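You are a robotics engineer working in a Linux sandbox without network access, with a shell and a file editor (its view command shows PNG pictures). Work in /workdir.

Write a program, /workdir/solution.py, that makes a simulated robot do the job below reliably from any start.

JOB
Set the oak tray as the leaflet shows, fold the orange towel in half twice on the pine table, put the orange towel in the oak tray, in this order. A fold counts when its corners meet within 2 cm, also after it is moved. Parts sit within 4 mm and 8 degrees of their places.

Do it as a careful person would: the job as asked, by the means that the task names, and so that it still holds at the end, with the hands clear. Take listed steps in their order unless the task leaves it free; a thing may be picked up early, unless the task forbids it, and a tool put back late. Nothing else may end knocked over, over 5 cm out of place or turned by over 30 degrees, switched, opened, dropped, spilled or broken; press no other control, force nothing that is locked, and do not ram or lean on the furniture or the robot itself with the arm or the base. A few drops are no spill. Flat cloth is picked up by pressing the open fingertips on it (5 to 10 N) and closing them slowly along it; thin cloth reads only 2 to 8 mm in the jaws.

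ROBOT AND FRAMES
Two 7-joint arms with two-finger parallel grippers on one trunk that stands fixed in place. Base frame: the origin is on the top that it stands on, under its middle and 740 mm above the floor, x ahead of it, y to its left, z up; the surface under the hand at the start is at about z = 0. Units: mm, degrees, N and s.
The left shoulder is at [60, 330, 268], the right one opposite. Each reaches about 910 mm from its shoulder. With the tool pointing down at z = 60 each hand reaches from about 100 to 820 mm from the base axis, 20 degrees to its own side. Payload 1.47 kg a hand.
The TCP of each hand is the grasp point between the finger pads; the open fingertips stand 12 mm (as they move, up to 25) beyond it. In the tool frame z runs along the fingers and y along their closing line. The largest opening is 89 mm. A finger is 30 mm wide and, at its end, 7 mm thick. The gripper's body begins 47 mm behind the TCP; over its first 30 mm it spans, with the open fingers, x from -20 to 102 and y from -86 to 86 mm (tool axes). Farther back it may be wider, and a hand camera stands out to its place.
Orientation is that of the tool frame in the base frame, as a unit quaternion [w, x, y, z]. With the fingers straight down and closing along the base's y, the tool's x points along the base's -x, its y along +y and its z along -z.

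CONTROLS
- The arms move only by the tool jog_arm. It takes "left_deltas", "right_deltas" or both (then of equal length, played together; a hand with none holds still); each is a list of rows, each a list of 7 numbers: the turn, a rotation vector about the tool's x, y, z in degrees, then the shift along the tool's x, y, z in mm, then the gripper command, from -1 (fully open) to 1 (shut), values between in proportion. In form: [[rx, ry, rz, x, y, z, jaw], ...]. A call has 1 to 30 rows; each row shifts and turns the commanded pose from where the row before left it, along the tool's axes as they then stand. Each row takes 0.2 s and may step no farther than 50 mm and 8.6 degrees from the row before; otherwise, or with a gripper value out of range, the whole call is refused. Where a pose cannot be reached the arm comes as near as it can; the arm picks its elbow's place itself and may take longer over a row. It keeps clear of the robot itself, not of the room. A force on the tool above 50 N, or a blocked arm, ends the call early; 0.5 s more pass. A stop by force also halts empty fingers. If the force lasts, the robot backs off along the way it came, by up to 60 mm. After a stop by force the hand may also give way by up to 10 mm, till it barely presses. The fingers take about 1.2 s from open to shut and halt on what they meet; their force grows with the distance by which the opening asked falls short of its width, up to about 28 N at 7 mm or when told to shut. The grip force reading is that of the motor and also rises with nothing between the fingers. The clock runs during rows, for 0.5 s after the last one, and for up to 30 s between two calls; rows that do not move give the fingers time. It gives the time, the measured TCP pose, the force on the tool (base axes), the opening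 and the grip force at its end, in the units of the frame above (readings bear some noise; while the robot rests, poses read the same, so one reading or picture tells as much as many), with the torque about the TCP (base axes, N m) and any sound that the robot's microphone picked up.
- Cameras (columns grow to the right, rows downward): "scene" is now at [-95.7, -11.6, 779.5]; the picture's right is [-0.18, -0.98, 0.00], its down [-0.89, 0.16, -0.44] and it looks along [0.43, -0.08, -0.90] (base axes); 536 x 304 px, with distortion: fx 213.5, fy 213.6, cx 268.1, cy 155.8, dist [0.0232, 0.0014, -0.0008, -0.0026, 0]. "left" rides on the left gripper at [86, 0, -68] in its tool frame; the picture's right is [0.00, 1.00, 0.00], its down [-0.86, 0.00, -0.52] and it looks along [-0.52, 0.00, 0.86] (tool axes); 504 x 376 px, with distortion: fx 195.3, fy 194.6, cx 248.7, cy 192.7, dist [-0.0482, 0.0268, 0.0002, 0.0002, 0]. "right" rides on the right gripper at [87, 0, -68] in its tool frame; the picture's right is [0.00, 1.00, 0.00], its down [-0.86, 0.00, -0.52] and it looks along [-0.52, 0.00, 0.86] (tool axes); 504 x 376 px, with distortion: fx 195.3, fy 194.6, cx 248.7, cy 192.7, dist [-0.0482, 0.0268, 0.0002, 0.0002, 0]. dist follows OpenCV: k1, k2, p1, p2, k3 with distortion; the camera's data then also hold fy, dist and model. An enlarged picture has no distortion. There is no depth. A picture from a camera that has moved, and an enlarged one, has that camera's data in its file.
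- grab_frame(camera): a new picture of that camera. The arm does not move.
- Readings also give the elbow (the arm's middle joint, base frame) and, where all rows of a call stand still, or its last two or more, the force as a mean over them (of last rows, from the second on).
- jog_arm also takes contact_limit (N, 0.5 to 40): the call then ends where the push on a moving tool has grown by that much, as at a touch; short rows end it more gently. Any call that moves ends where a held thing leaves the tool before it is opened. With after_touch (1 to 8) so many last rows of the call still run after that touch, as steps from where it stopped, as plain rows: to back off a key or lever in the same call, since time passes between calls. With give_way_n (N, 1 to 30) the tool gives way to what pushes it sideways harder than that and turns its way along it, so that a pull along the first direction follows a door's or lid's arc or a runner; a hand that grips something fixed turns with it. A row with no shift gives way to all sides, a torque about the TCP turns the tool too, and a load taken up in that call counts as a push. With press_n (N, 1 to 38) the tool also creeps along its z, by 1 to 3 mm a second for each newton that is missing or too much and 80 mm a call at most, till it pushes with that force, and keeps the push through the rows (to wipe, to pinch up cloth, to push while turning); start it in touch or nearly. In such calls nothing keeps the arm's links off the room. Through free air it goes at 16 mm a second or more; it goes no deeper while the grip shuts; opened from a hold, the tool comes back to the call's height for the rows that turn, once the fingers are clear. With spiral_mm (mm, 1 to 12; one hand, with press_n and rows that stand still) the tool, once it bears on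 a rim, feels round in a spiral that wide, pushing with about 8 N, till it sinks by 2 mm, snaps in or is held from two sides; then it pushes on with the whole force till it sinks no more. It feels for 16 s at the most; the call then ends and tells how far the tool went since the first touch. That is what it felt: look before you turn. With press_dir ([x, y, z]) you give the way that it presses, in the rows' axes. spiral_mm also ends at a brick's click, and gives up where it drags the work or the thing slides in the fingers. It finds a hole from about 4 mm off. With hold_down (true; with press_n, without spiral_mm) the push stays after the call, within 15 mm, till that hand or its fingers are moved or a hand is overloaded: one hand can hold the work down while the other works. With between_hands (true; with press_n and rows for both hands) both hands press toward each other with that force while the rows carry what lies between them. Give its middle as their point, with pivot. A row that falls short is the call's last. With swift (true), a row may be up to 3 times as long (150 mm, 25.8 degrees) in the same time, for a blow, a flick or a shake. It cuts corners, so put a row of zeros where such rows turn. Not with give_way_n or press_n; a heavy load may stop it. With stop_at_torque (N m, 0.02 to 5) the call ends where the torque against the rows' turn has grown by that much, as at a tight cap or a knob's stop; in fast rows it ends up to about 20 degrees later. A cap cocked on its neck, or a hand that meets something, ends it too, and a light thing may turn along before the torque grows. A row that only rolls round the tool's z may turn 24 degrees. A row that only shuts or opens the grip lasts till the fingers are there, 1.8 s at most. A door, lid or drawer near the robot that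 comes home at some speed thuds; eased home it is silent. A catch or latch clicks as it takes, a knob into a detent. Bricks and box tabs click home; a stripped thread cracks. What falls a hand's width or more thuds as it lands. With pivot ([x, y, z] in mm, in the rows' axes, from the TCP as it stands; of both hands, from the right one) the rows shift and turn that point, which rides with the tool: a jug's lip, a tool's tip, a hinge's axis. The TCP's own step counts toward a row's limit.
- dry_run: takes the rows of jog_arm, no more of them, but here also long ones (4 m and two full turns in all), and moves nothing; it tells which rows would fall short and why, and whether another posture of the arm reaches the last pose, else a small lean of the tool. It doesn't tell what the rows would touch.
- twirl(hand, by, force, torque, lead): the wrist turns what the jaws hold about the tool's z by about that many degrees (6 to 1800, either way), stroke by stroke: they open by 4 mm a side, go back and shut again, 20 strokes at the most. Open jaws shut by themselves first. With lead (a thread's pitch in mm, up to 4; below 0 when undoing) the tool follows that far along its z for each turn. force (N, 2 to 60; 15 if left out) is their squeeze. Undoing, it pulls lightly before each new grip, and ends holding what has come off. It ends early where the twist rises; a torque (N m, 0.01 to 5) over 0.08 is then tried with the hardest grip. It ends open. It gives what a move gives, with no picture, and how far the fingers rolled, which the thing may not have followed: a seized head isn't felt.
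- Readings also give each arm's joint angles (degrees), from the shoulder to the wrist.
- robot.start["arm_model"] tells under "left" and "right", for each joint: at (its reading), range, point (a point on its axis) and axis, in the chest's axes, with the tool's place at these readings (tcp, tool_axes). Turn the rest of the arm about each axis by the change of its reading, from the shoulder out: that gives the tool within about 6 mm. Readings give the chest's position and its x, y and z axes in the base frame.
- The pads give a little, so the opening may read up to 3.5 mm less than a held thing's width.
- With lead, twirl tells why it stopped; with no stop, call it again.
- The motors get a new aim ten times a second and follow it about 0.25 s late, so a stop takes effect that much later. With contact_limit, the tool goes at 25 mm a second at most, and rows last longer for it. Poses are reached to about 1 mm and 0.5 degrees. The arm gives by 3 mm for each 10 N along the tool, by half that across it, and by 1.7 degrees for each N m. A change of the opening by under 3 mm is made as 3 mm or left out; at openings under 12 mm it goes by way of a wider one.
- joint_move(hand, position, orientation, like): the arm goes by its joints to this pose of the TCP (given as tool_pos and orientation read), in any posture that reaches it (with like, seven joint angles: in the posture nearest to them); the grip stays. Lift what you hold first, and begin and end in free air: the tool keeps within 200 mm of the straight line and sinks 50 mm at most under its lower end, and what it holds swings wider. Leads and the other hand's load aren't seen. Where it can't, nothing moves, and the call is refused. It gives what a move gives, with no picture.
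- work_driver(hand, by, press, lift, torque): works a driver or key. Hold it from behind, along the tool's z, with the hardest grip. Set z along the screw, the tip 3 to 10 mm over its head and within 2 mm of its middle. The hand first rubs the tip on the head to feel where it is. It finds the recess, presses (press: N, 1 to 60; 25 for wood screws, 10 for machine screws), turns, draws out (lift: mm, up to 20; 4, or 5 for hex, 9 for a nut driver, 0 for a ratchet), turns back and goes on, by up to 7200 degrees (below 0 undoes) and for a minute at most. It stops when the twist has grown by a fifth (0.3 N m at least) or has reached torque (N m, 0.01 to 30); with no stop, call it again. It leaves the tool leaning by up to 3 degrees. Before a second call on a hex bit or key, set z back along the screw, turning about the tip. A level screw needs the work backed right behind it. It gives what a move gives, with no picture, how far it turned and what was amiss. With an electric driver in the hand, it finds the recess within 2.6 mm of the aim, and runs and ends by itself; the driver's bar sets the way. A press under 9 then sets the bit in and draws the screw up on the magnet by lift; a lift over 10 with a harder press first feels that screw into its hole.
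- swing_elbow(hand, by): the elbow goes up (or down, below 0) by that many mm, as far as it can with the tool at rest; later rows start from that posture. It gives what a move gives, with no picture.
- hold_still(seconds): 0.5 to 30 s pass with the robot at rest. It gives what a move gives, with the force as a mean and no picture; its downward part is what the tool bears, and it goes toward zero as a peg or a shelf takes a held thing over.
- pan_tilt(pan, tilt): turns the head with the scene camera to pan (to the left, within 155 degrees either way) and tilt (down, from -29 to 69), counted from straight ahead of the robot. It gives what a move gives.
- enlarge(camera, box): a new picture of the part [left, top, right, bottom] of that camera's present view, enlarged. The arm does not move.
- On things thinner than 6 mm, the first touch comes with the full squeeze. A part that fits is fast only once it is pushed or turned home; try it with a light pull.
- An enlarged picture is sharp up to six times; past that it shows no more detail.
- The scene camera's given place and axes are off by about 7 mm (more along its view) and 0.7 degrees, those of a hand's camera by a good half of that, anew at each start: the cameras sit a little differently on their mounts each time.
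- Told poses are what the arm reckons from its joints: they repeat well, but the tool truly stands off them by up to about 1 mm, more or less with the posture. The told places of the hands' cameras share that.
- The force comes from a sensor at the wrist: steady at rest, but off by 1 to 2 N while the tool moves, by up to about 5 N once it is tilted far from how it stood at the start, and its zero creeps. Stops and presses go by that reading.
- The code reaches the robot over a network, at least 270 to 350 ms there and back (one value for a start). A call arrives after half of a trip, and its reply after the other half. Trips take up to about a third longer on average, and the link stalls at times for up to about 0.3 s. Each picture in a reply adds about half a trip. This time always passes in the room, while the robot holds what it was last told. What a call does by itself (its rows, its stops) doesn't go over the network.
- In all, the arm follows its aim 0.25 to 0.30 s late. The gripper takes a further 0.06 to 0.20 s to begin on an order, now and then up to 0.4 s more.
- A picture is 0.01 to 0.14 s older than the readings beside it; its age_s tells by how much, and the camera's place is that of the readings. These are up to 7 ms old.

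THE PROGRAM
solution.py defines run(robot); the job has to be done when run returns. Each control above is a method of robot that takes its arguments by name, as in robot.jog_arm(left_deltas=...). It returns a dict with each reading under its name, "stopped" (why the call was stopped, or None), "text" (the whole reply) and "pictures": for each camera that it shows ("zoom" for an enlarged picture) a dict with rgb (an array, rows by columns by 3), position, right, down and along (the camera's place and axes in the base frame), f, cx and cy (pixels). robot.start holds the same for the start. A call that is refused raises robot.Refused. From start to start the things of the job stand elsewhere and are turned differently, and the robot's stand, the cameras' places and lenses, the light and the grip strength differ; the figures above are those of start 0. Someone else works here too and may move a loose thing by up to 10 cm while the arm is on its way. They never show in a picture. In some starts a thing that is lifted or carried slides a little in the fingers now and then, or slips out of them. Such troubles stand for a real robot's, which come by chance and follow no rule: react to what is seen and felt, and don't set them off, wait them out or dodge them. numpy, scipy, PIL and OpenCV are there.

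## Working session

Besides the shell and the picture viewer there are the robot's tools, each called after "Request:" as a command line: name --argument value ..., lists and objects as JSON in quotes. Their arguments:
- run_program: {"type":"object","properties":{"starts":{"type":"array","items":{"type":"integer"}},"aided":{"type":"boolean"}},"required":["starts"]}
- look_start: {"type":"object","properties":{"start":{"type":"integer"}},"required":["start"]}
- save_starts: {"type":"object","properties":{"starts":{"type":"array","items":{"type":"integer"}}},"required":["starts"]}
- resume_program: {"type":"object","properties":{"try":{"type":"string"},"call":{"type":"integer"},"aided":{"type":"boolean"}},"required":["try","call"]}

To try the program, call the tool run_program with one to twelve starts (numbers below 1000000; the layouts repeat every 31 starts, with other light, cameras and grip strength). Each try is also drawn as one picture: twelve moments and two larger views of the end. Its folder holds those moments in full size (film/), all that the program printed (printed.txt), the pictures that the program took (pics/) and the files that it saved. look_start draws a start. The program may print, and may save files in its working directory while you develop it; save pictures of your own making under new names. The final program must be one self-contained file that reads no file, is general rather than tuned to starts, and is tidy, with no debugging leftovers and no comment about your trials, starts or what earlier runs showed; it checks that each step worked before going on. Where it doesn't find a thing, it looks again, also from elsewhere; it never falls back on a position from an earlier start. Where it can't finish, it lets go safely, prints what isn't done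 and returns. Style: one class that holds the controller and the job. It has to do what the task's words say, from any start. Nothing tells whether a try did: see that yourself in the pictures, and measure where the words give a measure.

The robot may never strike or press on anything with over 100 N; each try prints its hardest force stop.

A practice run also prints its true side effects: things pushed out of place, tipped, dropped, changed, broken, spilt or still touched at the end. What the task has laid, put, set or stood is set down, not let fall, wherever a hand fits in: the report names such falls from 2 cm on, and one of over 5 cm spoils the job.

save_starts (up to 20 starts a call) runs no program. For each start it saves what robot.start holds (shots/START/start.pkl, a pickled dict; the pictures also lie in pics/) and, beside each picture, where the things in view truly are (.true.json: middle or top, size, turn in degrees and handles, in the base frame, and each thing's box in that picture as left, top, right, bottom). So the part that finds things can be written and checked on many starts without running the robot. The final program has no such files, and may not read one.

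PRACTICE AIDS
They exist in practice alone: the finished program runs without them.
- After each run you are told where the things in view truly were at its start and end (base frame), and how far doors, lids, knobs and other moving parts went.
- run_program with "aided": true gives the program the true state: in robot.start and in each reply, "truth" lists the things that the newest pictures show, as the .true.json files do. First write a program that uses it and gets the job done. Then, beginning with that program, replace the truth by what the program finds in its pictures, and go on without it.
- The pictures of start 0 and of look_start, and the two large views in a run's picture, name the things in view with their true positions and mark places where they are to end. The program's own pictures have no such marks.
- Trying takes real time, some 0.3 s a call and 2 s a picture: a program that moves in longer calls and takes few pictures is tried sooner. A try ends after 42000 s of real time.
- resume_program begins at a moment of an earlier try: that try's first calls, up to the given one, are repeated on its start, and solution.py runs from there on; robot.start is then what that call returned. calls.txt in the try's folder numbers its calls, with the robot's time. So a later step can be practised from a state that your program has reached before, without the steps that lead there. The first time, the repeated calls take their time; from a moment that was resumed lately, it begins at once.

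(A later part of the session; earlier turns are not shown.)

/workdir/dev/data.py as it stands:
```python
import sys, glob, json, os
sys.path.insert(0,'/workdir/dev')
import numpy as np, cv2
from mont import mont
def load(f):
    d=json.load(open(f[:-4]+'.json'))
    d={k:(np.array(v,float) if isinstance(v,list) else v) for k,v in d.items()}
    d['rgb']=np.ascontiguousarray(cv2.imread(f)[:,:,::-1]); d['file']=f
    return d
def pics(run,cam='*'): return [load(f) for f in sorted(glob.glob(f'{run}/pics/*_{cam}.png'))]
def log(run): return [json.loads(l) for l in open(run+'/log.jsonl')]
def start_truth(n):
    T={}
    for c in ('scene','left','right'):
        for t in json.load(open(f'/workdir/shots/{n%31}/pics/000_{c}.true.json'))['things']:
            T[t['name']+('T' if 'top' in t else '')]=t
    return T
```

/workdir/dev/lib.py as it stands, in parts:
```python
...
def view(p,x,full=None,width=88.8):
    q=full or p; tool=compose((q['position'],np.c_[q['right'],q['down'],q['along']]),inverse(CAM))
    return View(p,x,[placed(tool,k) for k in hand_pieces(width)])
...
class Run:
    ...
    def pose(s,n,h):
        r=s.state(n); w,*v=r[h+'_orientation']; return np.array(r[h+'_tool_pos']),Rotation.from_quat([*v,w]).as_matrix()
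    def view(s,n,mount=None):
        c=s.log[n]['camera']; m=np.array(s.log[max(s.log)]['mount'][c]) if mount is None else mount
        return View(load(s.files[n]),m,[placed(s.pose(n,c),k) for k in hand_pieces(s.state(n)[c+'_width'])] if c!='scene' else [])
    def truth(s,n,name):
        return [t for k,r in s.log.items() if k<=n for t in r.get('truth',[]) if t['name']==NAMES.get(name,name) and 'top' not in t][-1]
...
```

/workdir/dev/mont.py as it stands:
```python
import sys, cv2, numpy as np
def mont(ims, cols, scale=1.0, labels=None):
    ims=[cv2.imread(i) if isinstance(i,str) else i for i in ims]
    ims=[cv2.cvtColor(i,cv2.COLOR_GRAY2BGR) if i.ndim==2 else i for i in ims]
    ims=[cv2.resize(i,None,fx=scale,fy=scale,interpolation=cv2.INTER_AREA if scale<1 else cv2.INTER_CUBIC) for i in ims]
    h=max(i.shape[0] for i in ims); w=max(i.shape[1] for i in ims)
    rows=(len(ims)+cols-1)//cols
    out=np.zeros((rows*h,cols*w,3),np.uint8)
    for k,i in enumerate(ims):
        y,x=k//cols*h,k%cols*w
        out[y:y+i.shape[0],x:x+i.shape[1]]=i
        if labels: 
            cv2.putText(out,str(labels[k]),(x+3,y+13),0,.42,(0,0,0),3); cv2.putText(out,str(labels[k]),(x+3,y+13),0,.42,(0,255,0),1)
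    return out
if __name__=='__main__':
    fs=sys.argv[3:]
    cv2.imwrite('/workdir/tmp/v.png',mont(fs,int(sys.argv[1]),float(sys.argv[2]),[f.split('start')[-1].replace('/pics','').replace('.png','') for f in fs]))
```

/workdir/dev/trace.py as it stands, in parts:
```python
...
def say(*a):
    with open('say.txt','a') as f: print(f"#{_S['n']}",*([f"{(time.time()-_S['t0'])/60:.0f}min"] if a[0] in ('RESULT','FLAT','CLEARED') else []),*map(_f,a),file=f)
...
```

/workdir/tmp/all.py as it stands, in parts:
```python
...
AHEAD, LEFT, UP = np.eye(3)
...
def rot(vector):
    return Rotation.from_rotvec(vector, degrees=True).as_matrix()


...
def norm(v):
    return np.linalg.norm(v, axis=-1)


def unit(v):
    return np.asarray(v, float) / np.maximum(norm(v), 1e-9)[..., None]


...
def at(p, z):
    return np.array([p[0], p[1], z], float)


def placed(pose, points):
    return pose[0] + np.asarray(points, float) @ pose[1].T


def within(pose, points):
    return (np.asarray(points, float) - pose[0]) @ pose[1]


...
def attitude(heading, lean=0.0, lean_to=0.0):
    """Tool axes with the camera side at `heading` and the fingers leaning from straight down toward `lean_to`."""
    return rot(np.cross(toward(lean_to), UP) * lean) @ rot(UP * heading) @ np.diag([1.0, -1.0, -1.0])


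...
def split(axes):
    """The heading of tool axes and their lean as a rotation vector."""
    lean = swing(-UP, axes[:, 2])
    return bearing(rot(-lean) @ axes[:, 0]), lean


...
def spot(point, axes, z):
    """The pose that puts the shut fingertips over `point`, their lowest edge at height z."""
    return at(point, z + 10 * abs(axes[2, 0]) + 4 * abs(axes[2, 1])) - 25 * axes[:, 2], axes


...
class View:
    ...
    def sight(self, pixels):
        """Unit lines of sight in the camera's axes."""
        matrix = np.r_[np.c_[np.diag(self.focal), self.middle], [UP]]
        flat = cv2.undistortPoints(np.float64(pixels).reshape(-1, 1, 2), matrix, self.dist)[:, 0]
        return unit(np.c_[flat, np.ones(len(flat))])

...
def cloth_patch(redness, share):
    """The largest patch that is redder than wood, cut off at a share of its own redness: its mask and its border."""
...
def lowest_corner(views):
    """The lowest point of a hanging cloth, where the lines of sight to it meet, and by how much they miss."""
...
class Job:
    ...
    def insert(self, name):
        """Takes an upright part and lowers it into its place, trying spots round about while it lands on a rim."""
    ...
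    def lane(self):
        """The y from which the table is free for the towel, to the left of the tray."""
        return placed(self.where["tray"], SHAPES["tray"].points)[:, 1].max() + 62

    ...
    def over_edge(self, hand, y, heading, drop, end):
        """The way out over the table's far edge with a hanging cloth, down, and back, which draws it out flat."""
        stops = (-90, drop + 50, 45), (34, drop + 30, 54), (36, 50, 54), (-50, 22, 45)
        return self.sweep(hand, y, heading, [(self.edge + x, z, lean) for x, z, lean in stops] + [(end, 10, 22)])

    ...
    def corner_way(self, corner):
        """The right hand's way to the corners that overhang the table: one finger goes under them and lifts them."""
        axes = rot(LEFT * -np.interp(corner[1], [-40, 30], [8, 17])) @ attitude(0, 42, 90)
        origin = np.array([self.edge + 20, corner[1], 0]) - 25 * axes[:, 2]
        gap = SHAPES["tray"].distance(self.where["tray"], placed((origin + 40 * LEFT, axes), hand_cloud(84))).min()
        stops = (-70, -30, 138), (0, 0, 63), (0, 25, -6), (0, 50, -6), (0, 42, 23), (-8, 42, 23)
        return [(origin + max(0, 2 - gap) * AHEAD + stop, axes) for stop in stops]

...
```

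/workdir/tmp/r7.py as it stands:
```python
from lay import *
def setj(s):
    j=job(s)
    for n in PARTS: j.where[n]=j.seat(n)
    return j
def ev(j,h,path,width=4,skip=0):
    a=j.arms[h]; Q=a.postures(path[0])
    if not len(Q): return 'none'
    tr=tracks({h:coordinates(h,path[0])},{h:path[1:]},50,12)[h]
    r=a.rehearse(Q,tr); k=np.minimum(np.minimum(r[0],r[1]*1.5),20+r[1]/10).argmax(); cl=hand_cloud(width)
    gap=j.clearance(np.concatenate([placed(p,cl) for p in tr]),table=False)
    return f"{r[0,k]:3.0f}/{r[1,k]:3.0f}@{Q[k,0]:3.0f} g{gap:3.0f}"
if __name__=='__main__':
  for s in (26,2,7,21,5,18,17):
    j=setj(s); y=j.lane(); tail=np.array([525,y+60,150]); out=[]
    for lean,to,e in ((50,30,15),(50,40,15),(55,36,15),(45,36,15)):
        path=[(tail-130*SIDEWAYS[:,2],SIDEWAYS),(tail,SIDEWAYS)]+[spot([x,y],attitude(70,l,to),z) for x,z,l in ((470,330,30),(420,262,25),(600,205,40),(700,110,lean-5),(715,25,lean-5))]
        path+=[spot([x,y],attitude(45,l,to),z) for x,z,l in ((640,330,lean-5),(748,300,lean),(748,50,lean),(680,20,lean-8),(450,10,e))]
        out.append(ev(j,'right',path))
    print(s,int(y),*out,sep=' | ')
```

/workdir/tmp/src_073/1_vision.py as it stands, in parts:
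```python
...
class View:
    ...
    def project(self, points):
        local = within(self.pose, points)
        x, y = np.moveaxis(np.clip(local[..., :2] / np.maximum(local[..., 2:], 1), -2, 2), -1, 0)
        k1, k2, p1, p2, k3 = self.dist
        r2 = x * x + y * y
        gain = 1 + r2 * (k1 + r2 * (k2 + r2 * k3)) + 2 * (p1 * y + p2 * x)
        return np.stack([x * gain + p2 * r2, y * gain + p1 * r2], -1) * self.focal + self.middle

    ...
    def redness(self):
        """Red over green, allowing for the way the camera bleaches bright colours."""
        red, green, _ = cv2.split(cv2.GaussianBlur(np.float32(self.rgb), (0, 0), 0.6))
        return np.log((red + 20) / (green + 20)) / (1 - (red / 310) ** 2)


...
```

View /workdir/tmp/v.png

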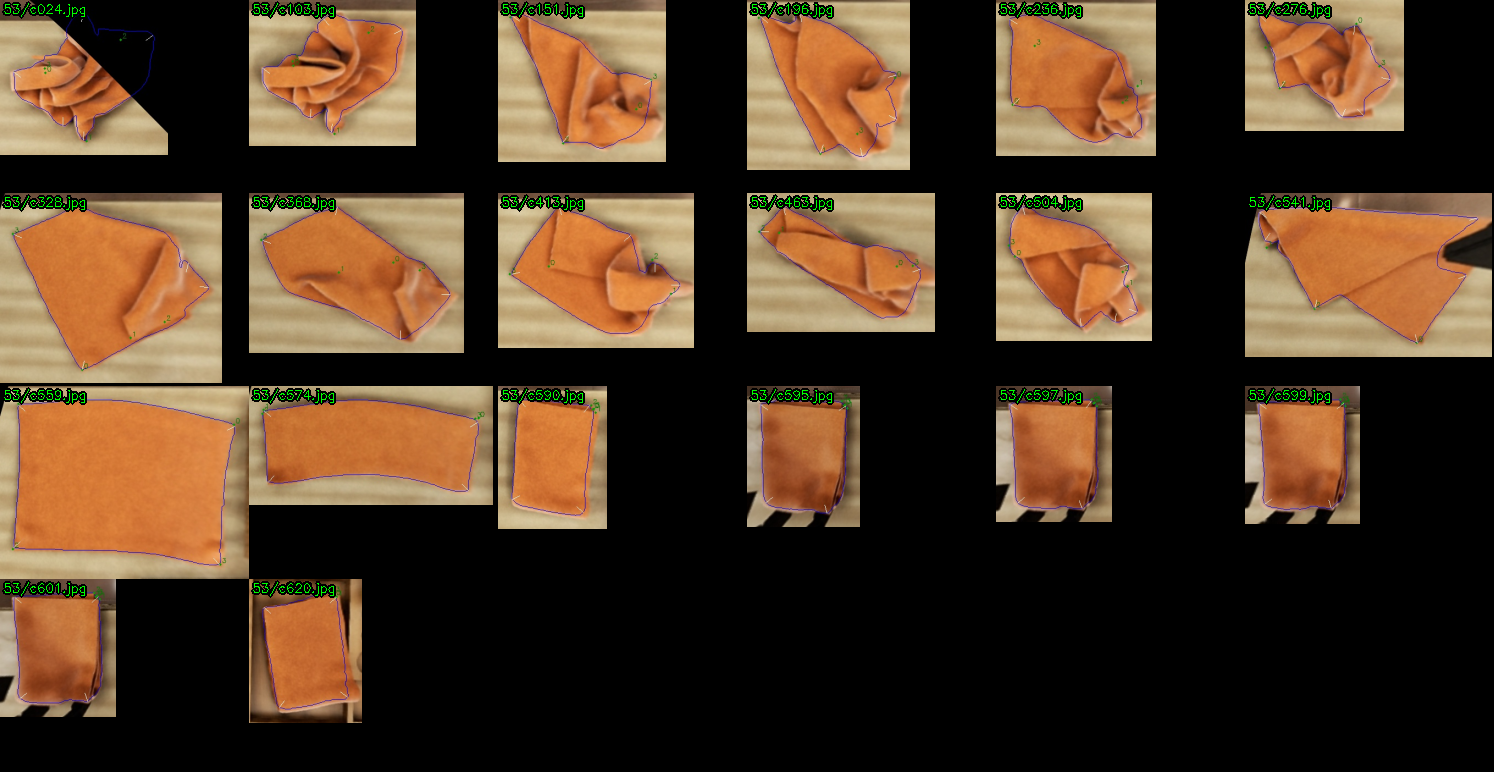

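```bash
cd /workdir; cat > dev/u.py <<'E'
import sys,re; sys.path.insert(0,'dev')
from lib import *
for d in sorted(glob.glob('runs/'+sys.argv[1]+'_start'+(sys.argv[2] if len(sys.argv)>2 else '*'))):
    R=Run(d); out=[]; cur=''
    def held(n,h):
        k=np.array(R.truth(n,'orange towel')['own_corners']); e=norm(k-placed(R.pose(n,h),15*UP)); return f"{h[0].upper()}{e.argmin()}:{e.min():.0f}"
    for l in open(d+'/say.txt'):
        m=re.match(r'#(\d+) (.*)',l)
        if not m: continue
        n,t=int(m[1]),m[2]
        if t.startswith('tail'):
            v=[float(x) for x in re.findall(r'-?\d*\.?\d+',t)]
            cur+=(f"#{n} {held(n,'left')} " if not cur else '')+('x' if v[3]>20 else 'h' if v[2]>240 else 'l' if v[2]<70 else 'T' if norm(np.array(v[4:7]))<20 else 'E')
        elif 'caught' in t: cur+=f" {held(n,'right')} {t.split()[2]}"
        elif 'SETBACK' in t and cur: cur+=' !'+' '.join(t.split()[-3:])[:22]
        elif 'FLAT' in t: out.append('FLAT'+t.split()[0])
        elif t.startswith('outline') and cur and R.pose(n,'left')[0][2]>270: out.append(cur+' a'+t.split()[1]); cur=''
    print(d[14:],*out,cur,sep=' | ')
E
python3 dev/u.py 073
```

```text
31 | #138 L1:5 TT R3:16 448 a1049 | FLAT13min | 
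32 | #114 L1:15 TT R3:9 458 a1028 | FLAT13min | #243 L1:122 xxEE R0:101 253 a276 | #296 L3:65 xxEE R1:73 237 a265 | #345 L2:101 TT R0:18 388 a480 | #386 L3:59 TT R1:7 408 !does not show a477 | #429 L2:39 TT R0:8 399 a373 | #471 L3:72 TT R1:10 410 !does not show a420 | #514 L2:25 ET R0:21 403 !the measured one a230 | #570 L0:13 TE R2:28 420 a1057 | FLAT62min | 
34 | #107 L1:5 TT R3:8 447 a1044 | FLAT13min | #197 L1:154 EEx !the hanging corner a255 | #231 L2:9 EE R3:94 381 a364 | #272 L3:103 TTT R1:11 399 a431 | #319 L2:18 TEE R0:61 429 !the measured one a247 | #382 L3:8 TT R1:14 453 !does not show a334 | #426 L2:12 T R0:18 419 !does not show a431 | #465 L3:94 ThEEE R2:55 361 a469 | #521 L1:28 TT R3:8 424 a1051 | FLAT55min | #641 L1:55 EET R3:12 258
36 | #144 L1:10 TT R3:8 429 a1052 | FLAT14min | #234 L3:156 xxh !the hanging corner a285 | #269 L1:9 TE R3:31 453 a992 | FLAT30min | #397 L1:147 llEEE R2:115 213 a304 | #453 L2:28 T R0:9 461 a1075 | FLAT46min | #554 L1:148 xlEE R2:84 221 a224 | #605 L0:8 TT R2:16 430 !the measured one a345 | #660 L2:26 TT R0:28 381
39 | #137 L1:4 xTE R3:45 398 !room for that !room for that !room for that
44 | #142 L1:5 xTll !the hanging corner a248 | #179 L0:26 TT R2:17 390 !the measured one a264 | #211 L3:79 lTT R1:26 339 a347 | #260 L0:7 TT R2:22 447 a558 | #313 L2:15 TT R0:10 424 a473 | #369 L0:13 T R2:30 435 a519 | #420 L2:26 TT R0:11 431 !the measured one a283 | #480 L3:34 TT R1:13 404 a1063 | FLAT49min | #576 L1:168 llEE R0:110 227 a332 | #631 L3:75 lTE R2:10 341 a522 | #682 L2:19 TT R0:42 422
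47 | #81 L1:5 TT R3:11 452 a1058 | FLAT11min | #171 L1:167 xhEh !the hanging corner a221 | #210 L1:8 TT R3:11 448 !does not show a365 | #257 L3:85 xTT R1:19 350 a682 | #303 L1:98 TT R3:11 365 a284 | #343 L2:164 xTT R0:11 347 a612 | #390 L0:114 xTT R2:21 340 a599 | #446 L3:20 T R1:16 465 a463 | #494 L1:13 TTEEl !the hanging corner a287 | #540 L3:107 xhTT R1:8 292 a311 | #590 L2:82 TT R3:12 361 a463 | #627 L3:39 xTT R1:22 366
48 | #84 L1:12 Exxl !the hanging corner a245 | #120 L2:141 xTT R0:15 331 a342 | #179 L1:10 T R3:14 474 a423 | #224 L3:3 TT R1:18 433 a523 | #273 L1:10 TT R3:13 456 a971 | #327 L2:11 T R0:10 453 a487 | #373 L0:6 TT R2:13 409 !the measured one !out of reach !out of reach
51 | #79 L1:13 EEET R3:5 450 !does not show a424 | #140 L0:15 TT R2:43 453 !the measured one a294 | #199 L1:29 T R3:15 417 a1056 | FLAT24min | #329 L1:110 lTT R3:17 366 a501 | #394 L3:4 ETE R1:38 449 !does not show a460 | #451 L2:11 T R0:10 442 a1043 | FLAT49min | #543 L2:169 hEE R1:36 315 a638 | #594 L1:98 ETT R3:8 347 a256 | #644 L0:5 EE R2:47 378
53 | #117 L1:6 xTE R0:55 391 a319 | #164 L2:6 hTT R0:12 315 a394 | #209 L3:55 ET R1:10 376 a373 | #249 L1:80 hE R3:10 349 a261 | #291 L3:95 xTTT R1:15 355 a627 | #342 L2:69 TT R0:15 396 a456 | #383 L0:64 EEE R1:18 392 a405 | #428 L1:19 ThEE R0:41 357 a276 | #477 L3:19 hT R2:18 354 a307 | #518 L1:40 xTT R3:10 411 a1027 | FLAT58min | 
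58 | #87 L1:4 TT R3:10 451 a1048 | FLAT13min | #191 L1:159 xxh !the hanging corner a256 | #226 L1:92 TT R3:9 373 a347 | #269 L3:37 ET R1:6 439 a1052 | FLAT32min | 
60 | #159 L1:7 ET R3:22 450 a945 | #231 L2:4 T R0:17 445 a429 | #280 L0:6 TT R2:9 435 a562 | #331 L2:4 TT R0:10 449 a500 | #384 L0:15 ElEE R1:91 401 !a long edge a380 | #457 L2:9 TT R0:14 436 !the measured one a251 | #515 L0:11 TE R2:43 376 a392 | #555 L1:17 TETT R3:35 430 a1056 | FLAT59min | #683 L1:166 xxE
```

```bash
cd /workdir; python3 - <<'E'
import sys,glob; sys.path.insert(0,'dev')
from mont import *
fs=[]
for s,ns in ((44,(260,313,369)),(48,(179,224,273,327)),(60,(159,231,280,331)),(51,(79,394)),(47,(210,81)),(34,(382,))):
    c=sorted(glob.glob(f'runs/073_start{s}/c*.jpg'))
    for n in ns: fs+=[f for f in c if int(f[-7:-4])>n][:2]
cv2.imwrite('tmp/v.png',mont(fs,8,.5,[f.split('start')[-1] for f in fs]))
E
for s in 44 60 51 48; do grep -B3 -E "SETBACK.*measured one" runs/073_start$s/say.txt | grep -v TEXT | cut -c1-130 | tail -6; done
```

```text
#187 TOWEL caught 390 [[549,44,579],[628,39,324],[515,-41,210],[558,85,384]] .13 top 618 d [267,179,219,199,380,103]
#188 SETBACK stopped in row 7 (right hand): the held thing left the tool; the commanded pose is now the measured one
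--
#447 grip [l,3.3,27.4]
#451 touch l [635.3, 353.2, 356.6] [-.40,-1.1,-.70]
#451 SETBACK stopped in row 2 (left hand): the held thing left the tool; the commanded pose is now the measured one
#483 grip [l,3.6,27.5]
#487 touch l [636.3, 411.4, 355.5] [-.50,.00,-.30]
#487 SETBACK stopped in row 2 (left hand): the held thing left the tool; the commanded pose is now the measured one
#166 grip [l,3.2,25.7]
#170 touch l [636.7, 436.5, 356.5] [-.90,-.20,.70]
#170 SETBACK stopped in row 3 (left hand): the held thing left the tool; the commanded pose is now the measured one
#398 grip [l,3.2,20.6]
#402 touch l [634.9, 446.7, 356.4] [-.80,.60,.30]
#402 SETBACK stopped in row 2 (left hand): the held thing left the tool; the commanded pose is now the measured one
```

View /workdir/tmp/v.png

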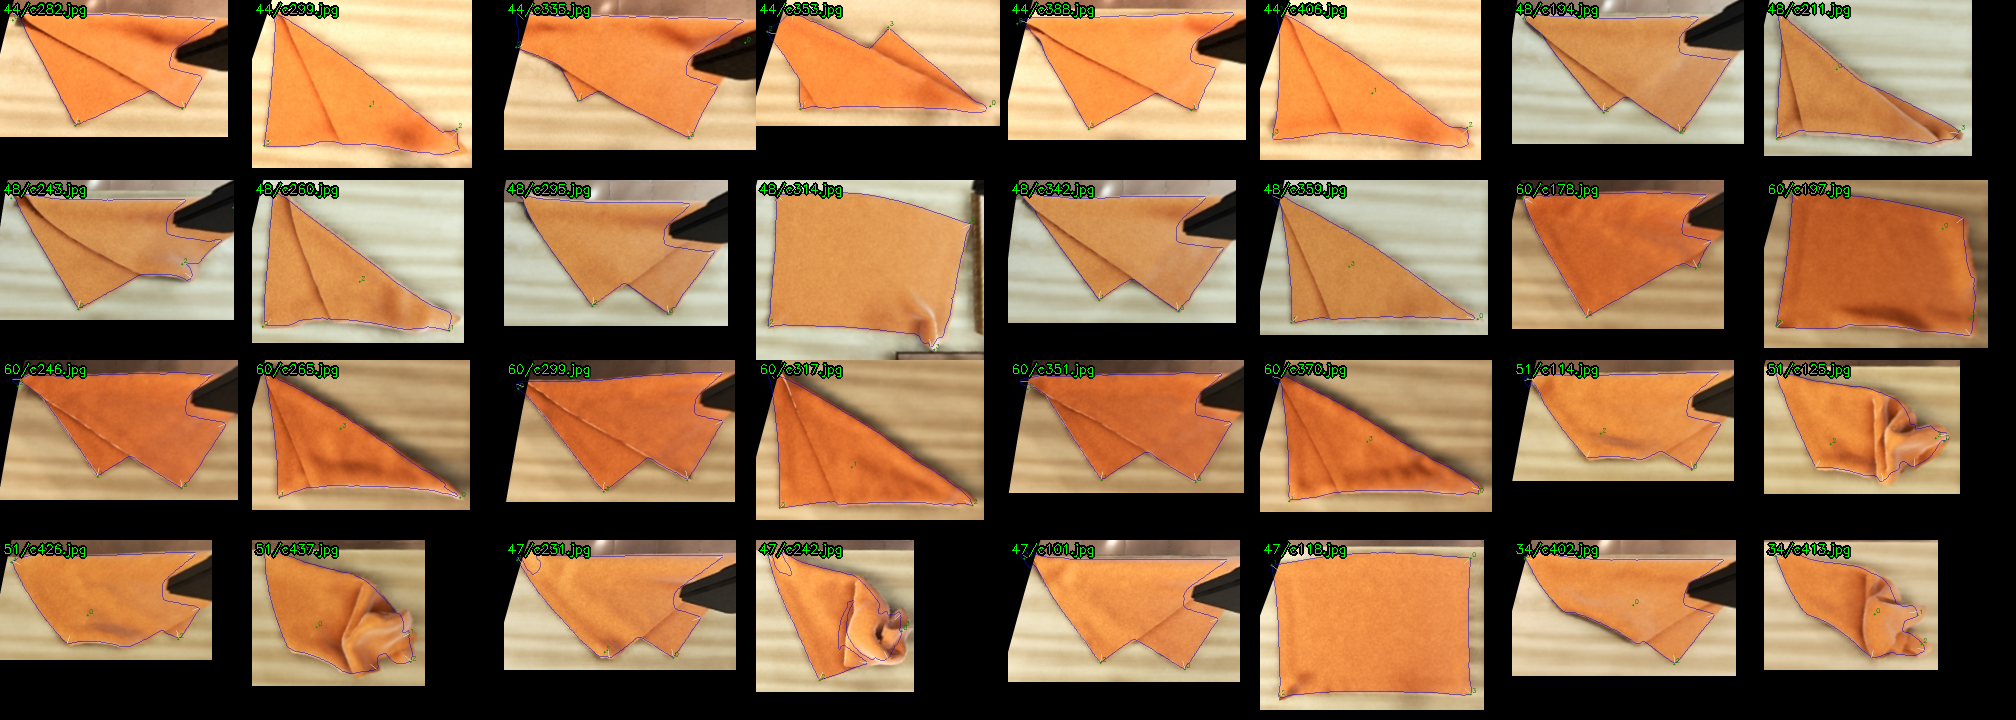

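```bash
cd /workdir; cat > tmp/q5.py <<'E'
import sys,re; sys.path.insert(0,'dev')
from lib import *
for d in sorted(glob.glob('runs/073_start*')):
    R=Run(d)
    for n,r in R.log.items():
        if r['call']=='jog_arm' and r.get('stopped') and abs(r['left_tool_pos'][2]-356)<4:
            k=np.array(R.truth(n-3,'orange towel')['own_corners']); t=within(R.pose(n-3,'left'),k); i=norm(t).argmin(); k1=np.array(R.truth(n-1,'orange towel')['own_corners']); t1=within(R.pose(n-1,'left'),k1)[i]; u=within(R.pose(n-1,'right'),k1); u=u[norm(u).argmin()]
            print(d[14:],n,'SLIP' if 'left the' in r['stopped'] else 'ok',int(norm(placed(R.pose(n,'left'),25*UP)-placed(R.pose(n,'right'),25*UP))),R.log[n-1]['left_width'],r['left_width'],t1.astype(int),u.astype(int))
E
python3 tmp/q5.py; for s in 39 44 48 53 51; do grep -m4 " tail" runs/073_start$s/say.txt | cut -c1-70; done; python3 dev/mont.py 6 .6 $(for s in 39 44 48 53; do ls runs/073_start$s/t*.jpg | head -3; done)
```

```text
31 172 ok 363 3.9 3.9 [ 1 -1 10] [-8 -1 28]
32 143 ok 350 4.5 4.5 [-7  0 12] [-5  0  6]
32 541 SLIP 356 1.5 0.0 [-9  0 23] [-20   0  18]
32 599 ok 354 2.5 2.5 [-10   0  17] [-10   0 -10]
34 138 ok 355 4.0 4.0 [-7  0 11] [-7  0 17]
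34 550 ok 357 3.7 3.7 [-10   0  15] [-7  0 14]
36 173 ok 350 4.1 4.1 [-7  0 11] [-9  0 15]
36 302 ok 373 4.3 4.3 [-10   0  11] [  6   0 -14]
36 320 ok 381 4.1 4.1 [-5  0  2] [ 5  0 15]
36 477 ok 369 2.4 2.4 [-12   0  19] [-5  0 23]
44 290 ok 382 2.4 2.4 [-11  -1  21] [-9  0 35]
44 344 ok 371 2.4 2.4 [ 4  0 21] [-11   0  15]
44 397 ok 403 2.9 2.4 [-10  -1  23] [ -6 -12  36]
44 451 SLIP 366 1.1 0.0 [-10   0  24] [-9  0 10]
44 510 ok 360 4.4 4.4 [-11   0  17] [-5  0 26]
47 109 ok 356 4.1 4.1 [-8  0 14] [-5  0 24]
47 470 ok 352 4.3 4.3 [-9  0 16] [-15   0   8]
48 202 ok 361 3.8 3.8 [-5  0 11] [-5  0 29]
48 251 ok 377 3.8 3.8 [-2  0 16] [-13   0  27]
48 305 ok 342 3.8 3.8 [-6  0 13] [-12   0  19]
48 350 ok 351 2.6 2.6 [-9  0 21] [-8  0 11]
48 402 SLIP 368 1.6 0.0 [-11   0  24] [-8  1  5]
51 170 SLIP 416 1.6 0.0 [-11   0  24] [-11 -14  47]
51 224 ok 344 4.0 4.0 [-5  0 11] [-11   0  20]
51 478 ok 357 2.4 2.4 [-9  0 20] [-10   0  14]
53 550 ok 354 4.0 4.0 [-4  0 21] [-10   0  12]
58 116 ok 356 4.1 4.1 [-9  0 13] [-3  0 22]
58 298 ok 361 4.1 4.1 [-8  0 14] [-1  0 20]
60 188 ok 382 6.5 6.5 [-3  0 15] [-10   0  33]
60 209 ok 382 3.6 3.6 [-2  0 18] [23  3 18]
60 256 ok 353 4.0 4.0 [-6  0 16] [-16   0  12]
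60 308 ok 370 1.9 2.4 [-11   0  21] [-9  0 13]
60 361 ok 365 4.0 4.0 [-8  0 22] [-11   0  11]
60 487 SLIP 369 1.6 0.0 [-11   0  23] [-11   0   6]
60 599 ok 406 2.9 3.1 [-3  0 10] [ 7  4 39]
60 618 ok 385 4.0 4.0 [-4  0  8] [14  0 22]
#137 tail [572,42,206] 21.1 err [-25.2,-45,40]
#142 tail [597,86,100] 11.4 err [-.56,3.8,15.1]
#146 tail [588,61,120] 6.9 err [-8.9,-20.7,35]
#142 tail [509,-182,241] 52 err [-66,-166,97]
#147 tail [571,-16.4,72] 2.4 err [-.04,1.6,8.3]
#151 tail [572,-17.7,68] .90 err [.72,.27,4.2]
#156 tail [571,-44,16.4] .59 err [1.0,-27.1,13.4]
#84 tail [572,106,192] 18.3 err [-9.7,-28.4,31]
#88 tail [574,87,217] 22.5 err [-8.7,-47,56]
#93 tail [585,106,140] 25.1 err [.50,-26.5,60]
#98 tail [595,133,16.8] 8.5 err [7.5,-.02,13.8]
#117 tail [565,24.8,209] 21.9 err [-28.2,-48,45]
#122 tail [591,72,95] 3.7 err [-4.5,-1.4,10.8]
#126 tail [582,44,129] 8.5 err [-12.6,-28.4,45]
#164 tail [531,-150,331] 6.8 err [-21.3,-183,51]
#79 tail [593,71,176] 4.7 err [-11.3,-16.4,15.0]
#85 tail [499,-22.4,173] 5.0 err [5.9,-33,39]
#89 tail [483,51,119] 2.3 err [8.6,26.5,-15.0]
#95 tail [543,-14.7,152] .04 err [.47,-1.7,4.5]
```

View /workdir/tmp/v.png

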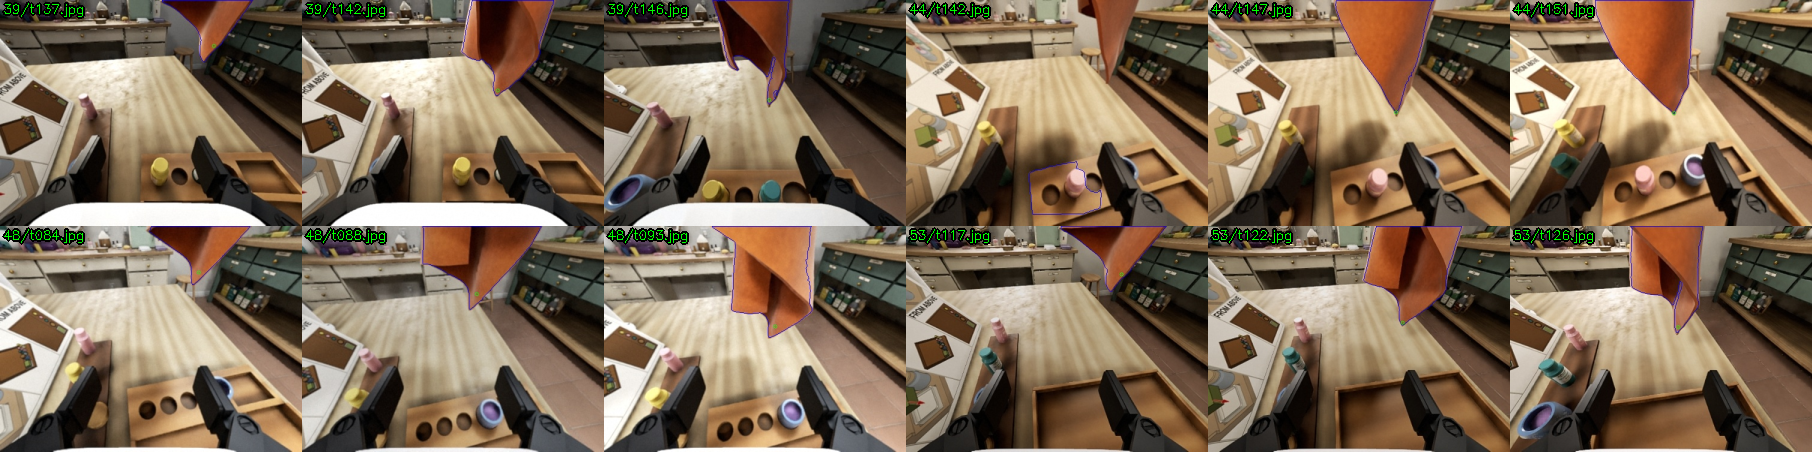

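```bash
cd /workdir; cat > tmp/q6.py <<'E'
import sys,re; sys.path.insert(0,'dev')
from lib import *
from mont import mont
def tails(run='073'):
  for d in sorted(glob.glob(f'runs/{run}_start*')):
    R=Run(d)
    for l in open(d+'/say.txt'):
        m=re.match(r'#(\d+) tail',l)
        if m:
            n=int(m[1]); ns=[k for k in R.files if k<=n][-2:]; K=[np.array(R.truth(k,'orange towel')['own_corners']) for k in ns]
            if norm(K[1]-placed(R.pose(n,'left'),15*UP)).min()<100: yield d[14:],n,[R.view(k) for k in ns],K,placed(R.pose(n,'left'),20*UP)
if __name__=='__main__':
  ims=[];lab=[]
  for s,n,vs,K,top in tails():
    p,miss=lowest_corner(vs); i=K[1][:,2].argmin()
    if norm(p-K[1][i])>25 and len(ims)<30:
        for v,k in zip(vs,K):
            im=v.rgb[:,:,::-1].copy(); cv2.polylines(im,[cloth_patch(v.redness()*v.clear,.56)[1]],True,(255,0,0),1); cv2.circle(im,tuple(np.int32(v.project(k[i])).tolist()),5,(0,255,0),2); ims.append(im[:250]); lab.append(f"{s} {n} {(k[i]-K[1][i]).astype(int)}")
  cv2.imwrite('tmp/v.png',mont(ims,6,.6,lab))
E
python3 tmp/q6.py; grep -n "def redness" -A6 src/1_vision.py
```

```text
149:    def redness(self):
150-        """Red over green, allowing for the way the camera bleaches bright colours."""
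151-        red, green, _ = cv2.split(cv2.GaussianBlur(np.float32(self.rgb), (0, 0), 0.6))
152-        return np.log((red + 20) / (green + 20)) / (1 - (red / 310) ** 2)
153-
154-
155-def sample(image, pixels):
```

View /workdir/tmp/v.png

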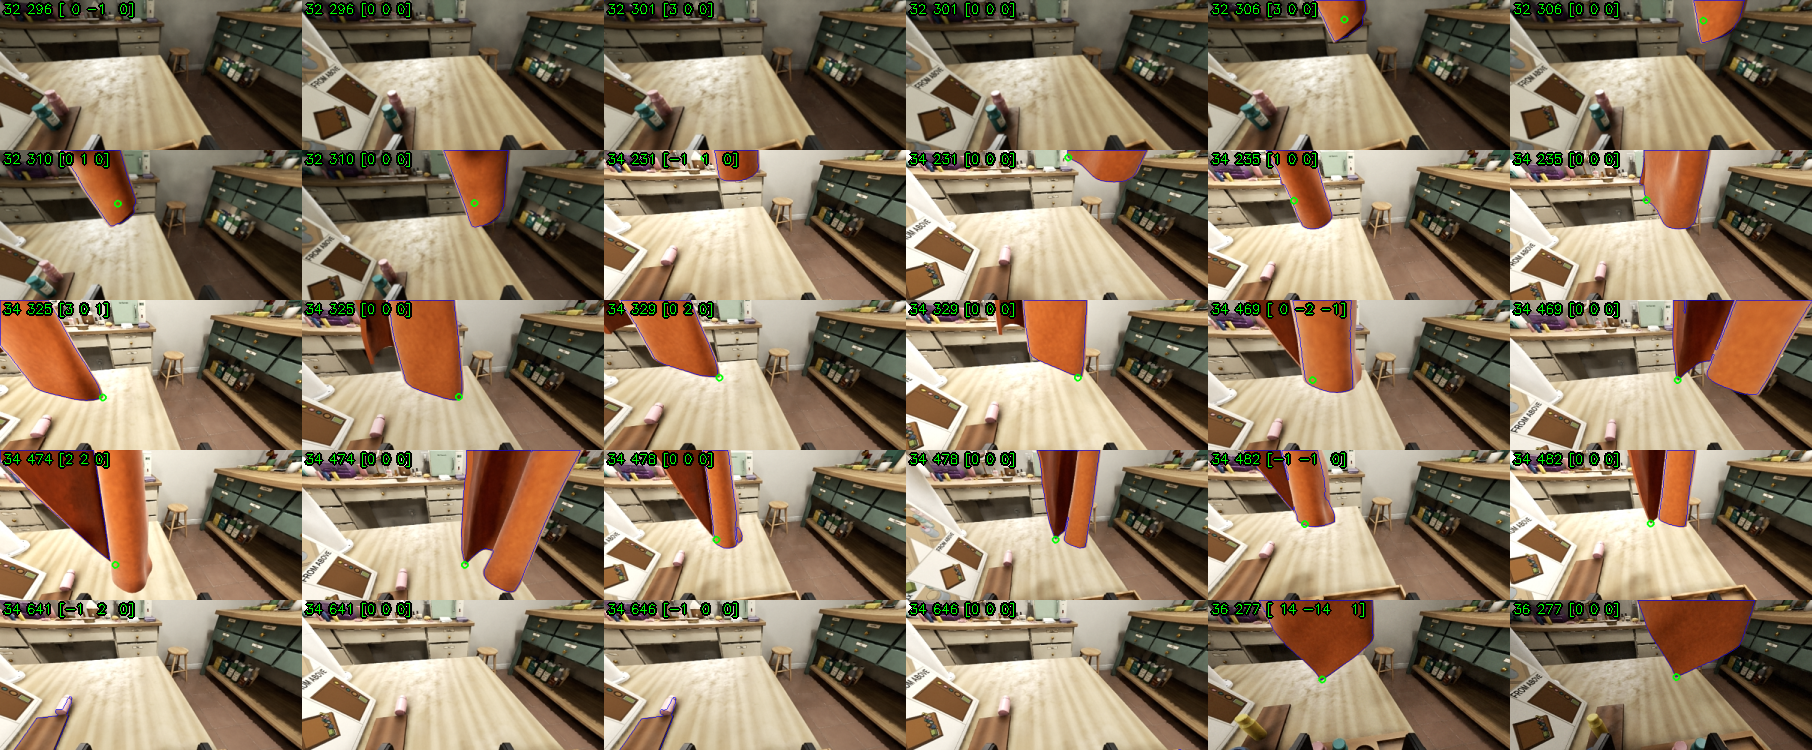

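```bash
cd /workdir; sed -i 's/if norm(p-K\[1\]\[i\])>25 and len(ims)<30/if norm(p-K[1][i])>25 and len(ims)<36 and int(s)>36 and top[2]-K[1][i][2]>400/' tmp/q6.py; python3 tmp/q6.py
```

```text
(no output)
```

View /workdir/tmp/v.png

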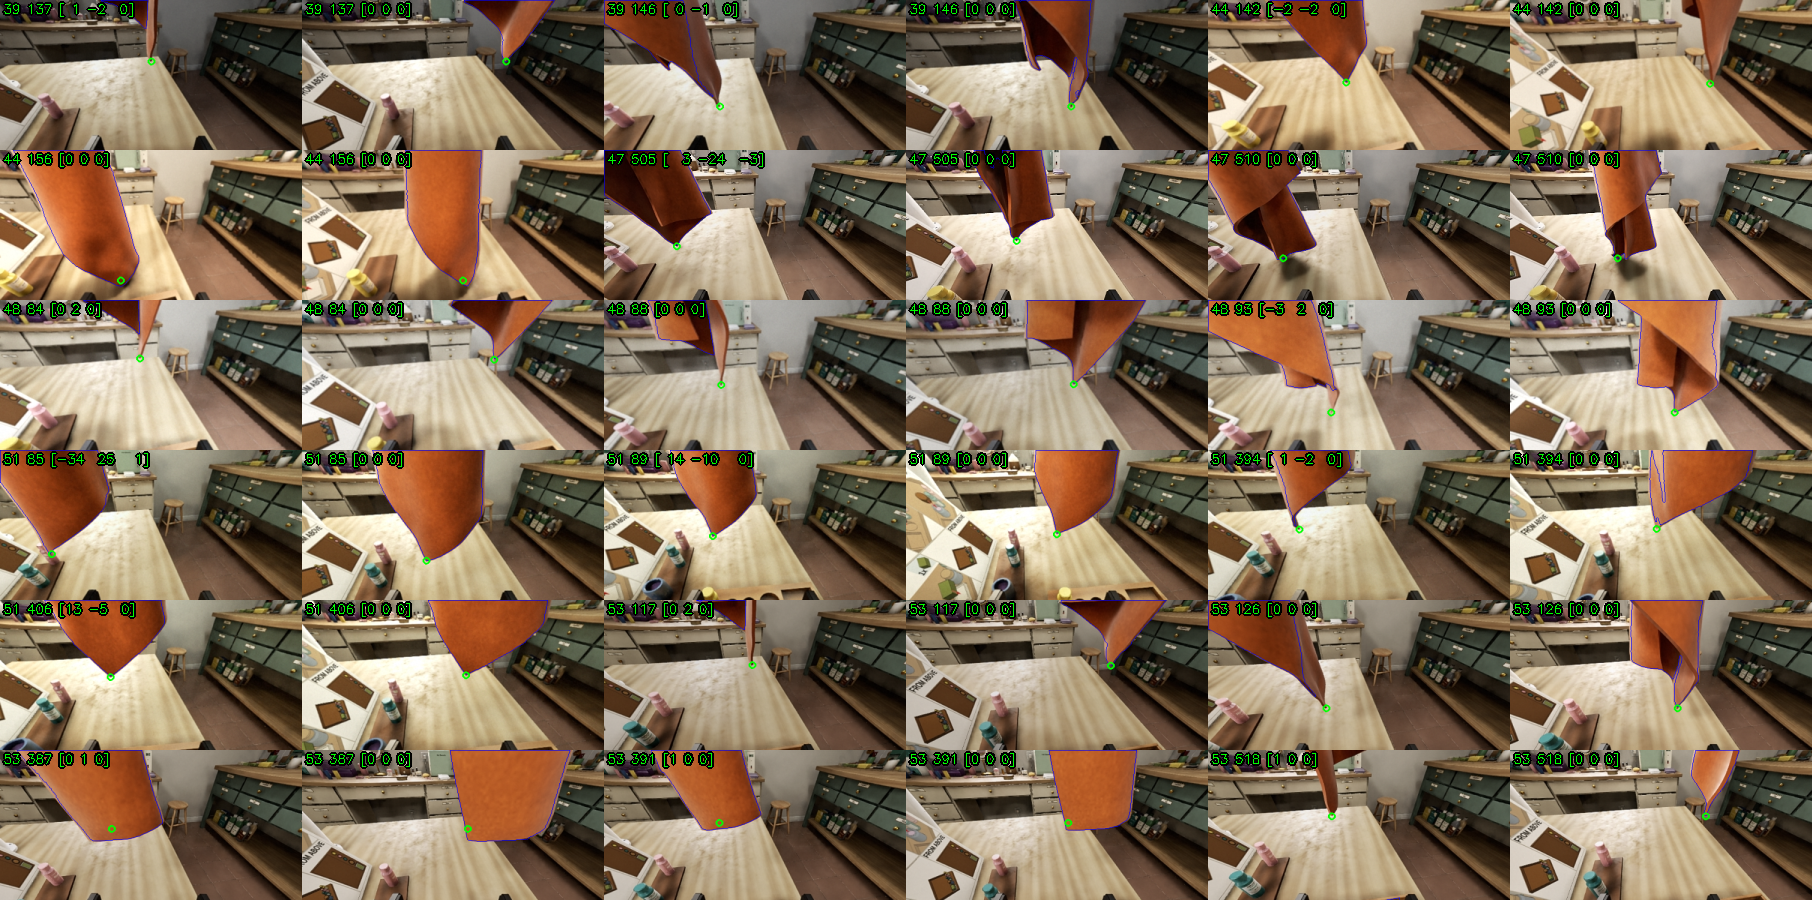

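```bash
cd /workdir; cat > tmp/q7.py <<'E'
import sys; sys.path.insert(0,'tmp')
from q6 import *
C=[c for c in tails() if c[4][2]-c[3][1][:,2].min()>350 and norm(c[3][0]-c[3][1])[c[3][1][:,2].argmin()]<5]
def lc(views,level,op):
    eyes,cr=[],[]
    for v in views:
        red=v.redness()*v.clear; core=cloth_patch(red*(np.arange(len(red))<250)[:,None],.56)[0]
        if level:
            near=cv2.dilate(np.uint8(core),np.ones((2*op+1,op//2*2+1)))>0
            n,lab=cv2.connectedComponents(np.uint8(near&(red>level)|core)); core=lab==lab[core].max(initial=0)
        px=np.argwhere(core)[:,::-1]; rays=v.sight(px)@v.pose[1].T; sl=rays[:,2]/np.maximum(rays@unit(at(v.pose[1][:,2],0)),.05); ray=unit(rays[sl<sl.min()+.008].mean(0))
        eyes.append(v.pose[0]); cr.append(np.eye(3)-np.outer(ray,ray))
    p=np.linalg.lstsq(np.concatenate(cr),np.concatenate([c@e for c,e in zip(cr,eyes)]))[0]
    return p,max(norm(c@(p-e)) for c,e in zip(cr,eyes))
print(len(C))
for level,op in ((0,0),(.55,30),(.5,30),(.45,30),(.4,30),(.35,30),(.45,15),(.4,15)):
    r=np.array([(lambda p,m:(norm(p-K[1][K[1][:,2].argmin()]),m))(*lc(vs,level,op)) for s,n,vs,K,t in C])
    print(level,op,np.percentile(r[:,0],[50,75,90]),(r[:,0]>15).sum(),'miss<4:',(r[:,1]<4).sum(),((r[:,1]<4)&(r[:,0]>15)).sum())
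E
python3 tmp/q7.py
```

```text
132
0 0 [  8.1  27.2 102.9] 43 miss<4: 114 25
0.55 30 [  7.8  21.8 102.9] 40 miss<4: 118 26
0.5 30 [  7.2  19.4 101.5] 36 miss<4: 119 25
0.45 30 [  7.   15.2 105. ] 33 miss<4: 121 24
0.4 30 [  7.4  14.5 105.4] 32 miss<4: 122 24
0.35 30 [  6.8  14.7 104.2] 32 miss<4: 122 24
0.45 15 [  6.9  17.7 100.6] 37 miss<4: 119 25
0.4 15 [  7.4  18.3 105.4] 36 miss<4: 120 24
```

```bash
cd /workdir
cat tmp/lay.py | head -20; cat > tmp/r45.py <<'E'
from r7 import *
T=lambda p,r,l,h=0:(lambda a:(np.array(p,float)-25*a[:,2],a))(rot(UP*h)@rot(LEFT*-r)@attitude(0,l,90))
def carrying(along,lean,share): return attitude(along+25*share,lean+(42-lean)*share,along+90-65*share)
for s in (16,2,25,30,17,27,8,12,5,20):
  j=setj(s); j.edge=740; out=[]
  for R in (20,32):
    P=[(0,1,-45,80,14,-35,0),(-45,1,-110,105,14,-15,-30),(-40,.5,0,105,20,5,-10),(-22,.25,20,100,22,10,10),(-12,0,84,110,24,10,10),(-8,0,60,103,27,10,10),(-6,0,45,75,28,10,10),(-4,0,30,40,28,6,10),(-4,0,18,40,28,6,10),(-9,0,10,70,28,0,10)]
    W=[T([760,R+397,63],14,-42),T([760,R+355,-6],14,-42),T([752,R+363,23],14,-42)]+[T([740+x,R+395*f+y,z],r,l,h) for x,f,y,z,r,l,h in P]
    c=np.array([755,R-5,0]); lift=[spot([j.edge+x,c[1]+y],carrying(0,40,s),z) for x,y,z,s in ((-5,42,75,.3),(-65,75,185,.75),(-140,100,305,1))]
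    out+=[ev(j,'left',W,30),ev(j,'right',j.corner_way(c)+lift,84),ev(j,'right',j.over_edge('right',R+14,90,140,605),40)]
  print(s,int(j.lane()),*out,sep='|')
E
cd tmp; python3 r45.py
```

```text
import sys; sys.path.insert(0,'/workdir/dev')
from lib import *
def layout(s):
    T={}
    for f in glob.glob(f'/workdir/shots/{s}/**/*.true.json',recursive=True):
        d=json.load(open(f)); d=d if isinstance(d,list) else d.get('things',d)
        for t in d:
            if 'top' not in t: T[t['name']]=t
    return T
def job(s):
    T=layout(s); F=Fake(); F.start=pickle.load(open(f'/workdir/shots/{s}/start.pkl','rb')); j=Job(F)
    for n,full in NAMES.items():
        t=T.get(full)
        if t: j.where[n]=(np.array(t['centre'])*[1,1,n in PARTS],rot(UP*(t['yaw']-90*(n in('board','leaflet')))))
    sheet = [(94 - z * 145 / 265, y, z) for z, count in ((265, 22), (200, 8), (130, 8), (60, 8)) for y in np.linspace(-210, 210, count)]
    for a in j.arms.values(): a.leaflet=placed(j.where['leaflet'],sheet)
    j.T=T; return j
if __name__=='__main__':
    for s in range(17,31):
        j=job(s); w=j.where
16|-55| 37/  2@132 g 74| 11/  4@143 g 33| 35/ 17@146 g 68| 39/  5@133 g 83|  7/  2@144 g 40| 36/ 15@148 g 78
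2|-16| 38/  2@132 g 63|  9/  4@143 g 14| 19/ 17@146 g 55| 39/  5@133 g 63|  7/  2@144 g 18| 17/ 15@148 g 64
25|13| 25/  2@132 g 50| 11/  4@143 g 12| 35/ 17@146 g 30| 27/  4@133 g 52|  7/  2@144 g 14| 36/ 15@148 g 41
30|4| 13/  2@132 g 52| 11/  4@143 g 13| 35/ 17@146 g 39| 15/  5@133 g 60|  7/  2@144 g 12| 36/ 15@148 g 48
17|79| 33/  2@132 g 22| 11/  4@143 g 17| 35/ 17@146 g -6| 35/  5@133 g 22|  7/  2@144 g 12| 36/ 15@148 g  6
27|47| 38/  2@132 g 36| 12/  2@144 g -0| 35/ 17@146 g 20| 39/  5@133 g 46|  8/  1@145 g -2| 36/ 15@148 g 28
8|59| 37/  2@132 g 49| 11/  3@143 g  3| 35/ 17@146 g 14| 39/  5@133 g 52|  7/  2@144 g  0| 36/ 15@148 g 22
12|50| 38/  2@132 g 27| 11/  4@143 g 10| 35/ 17@146 g 14| 39/  4@133 g 35|  7/  2@144 g  7| 36/ 15@148 g 15
5|55| 38/  2@132 g 26| 10/  4@143 g 13| 35/ 17@146 g 14| 39/  5@133 g 34|  7/  2@144 g 11| 36/ 15@148 g 14
20|21| 38/  2@132 g 52| 11/  4@143 g 10| 35/ 17@146 g 32| 39/  5@133 g 57|  7/  2@144 g 12| 36/ 15@148 g 40
```

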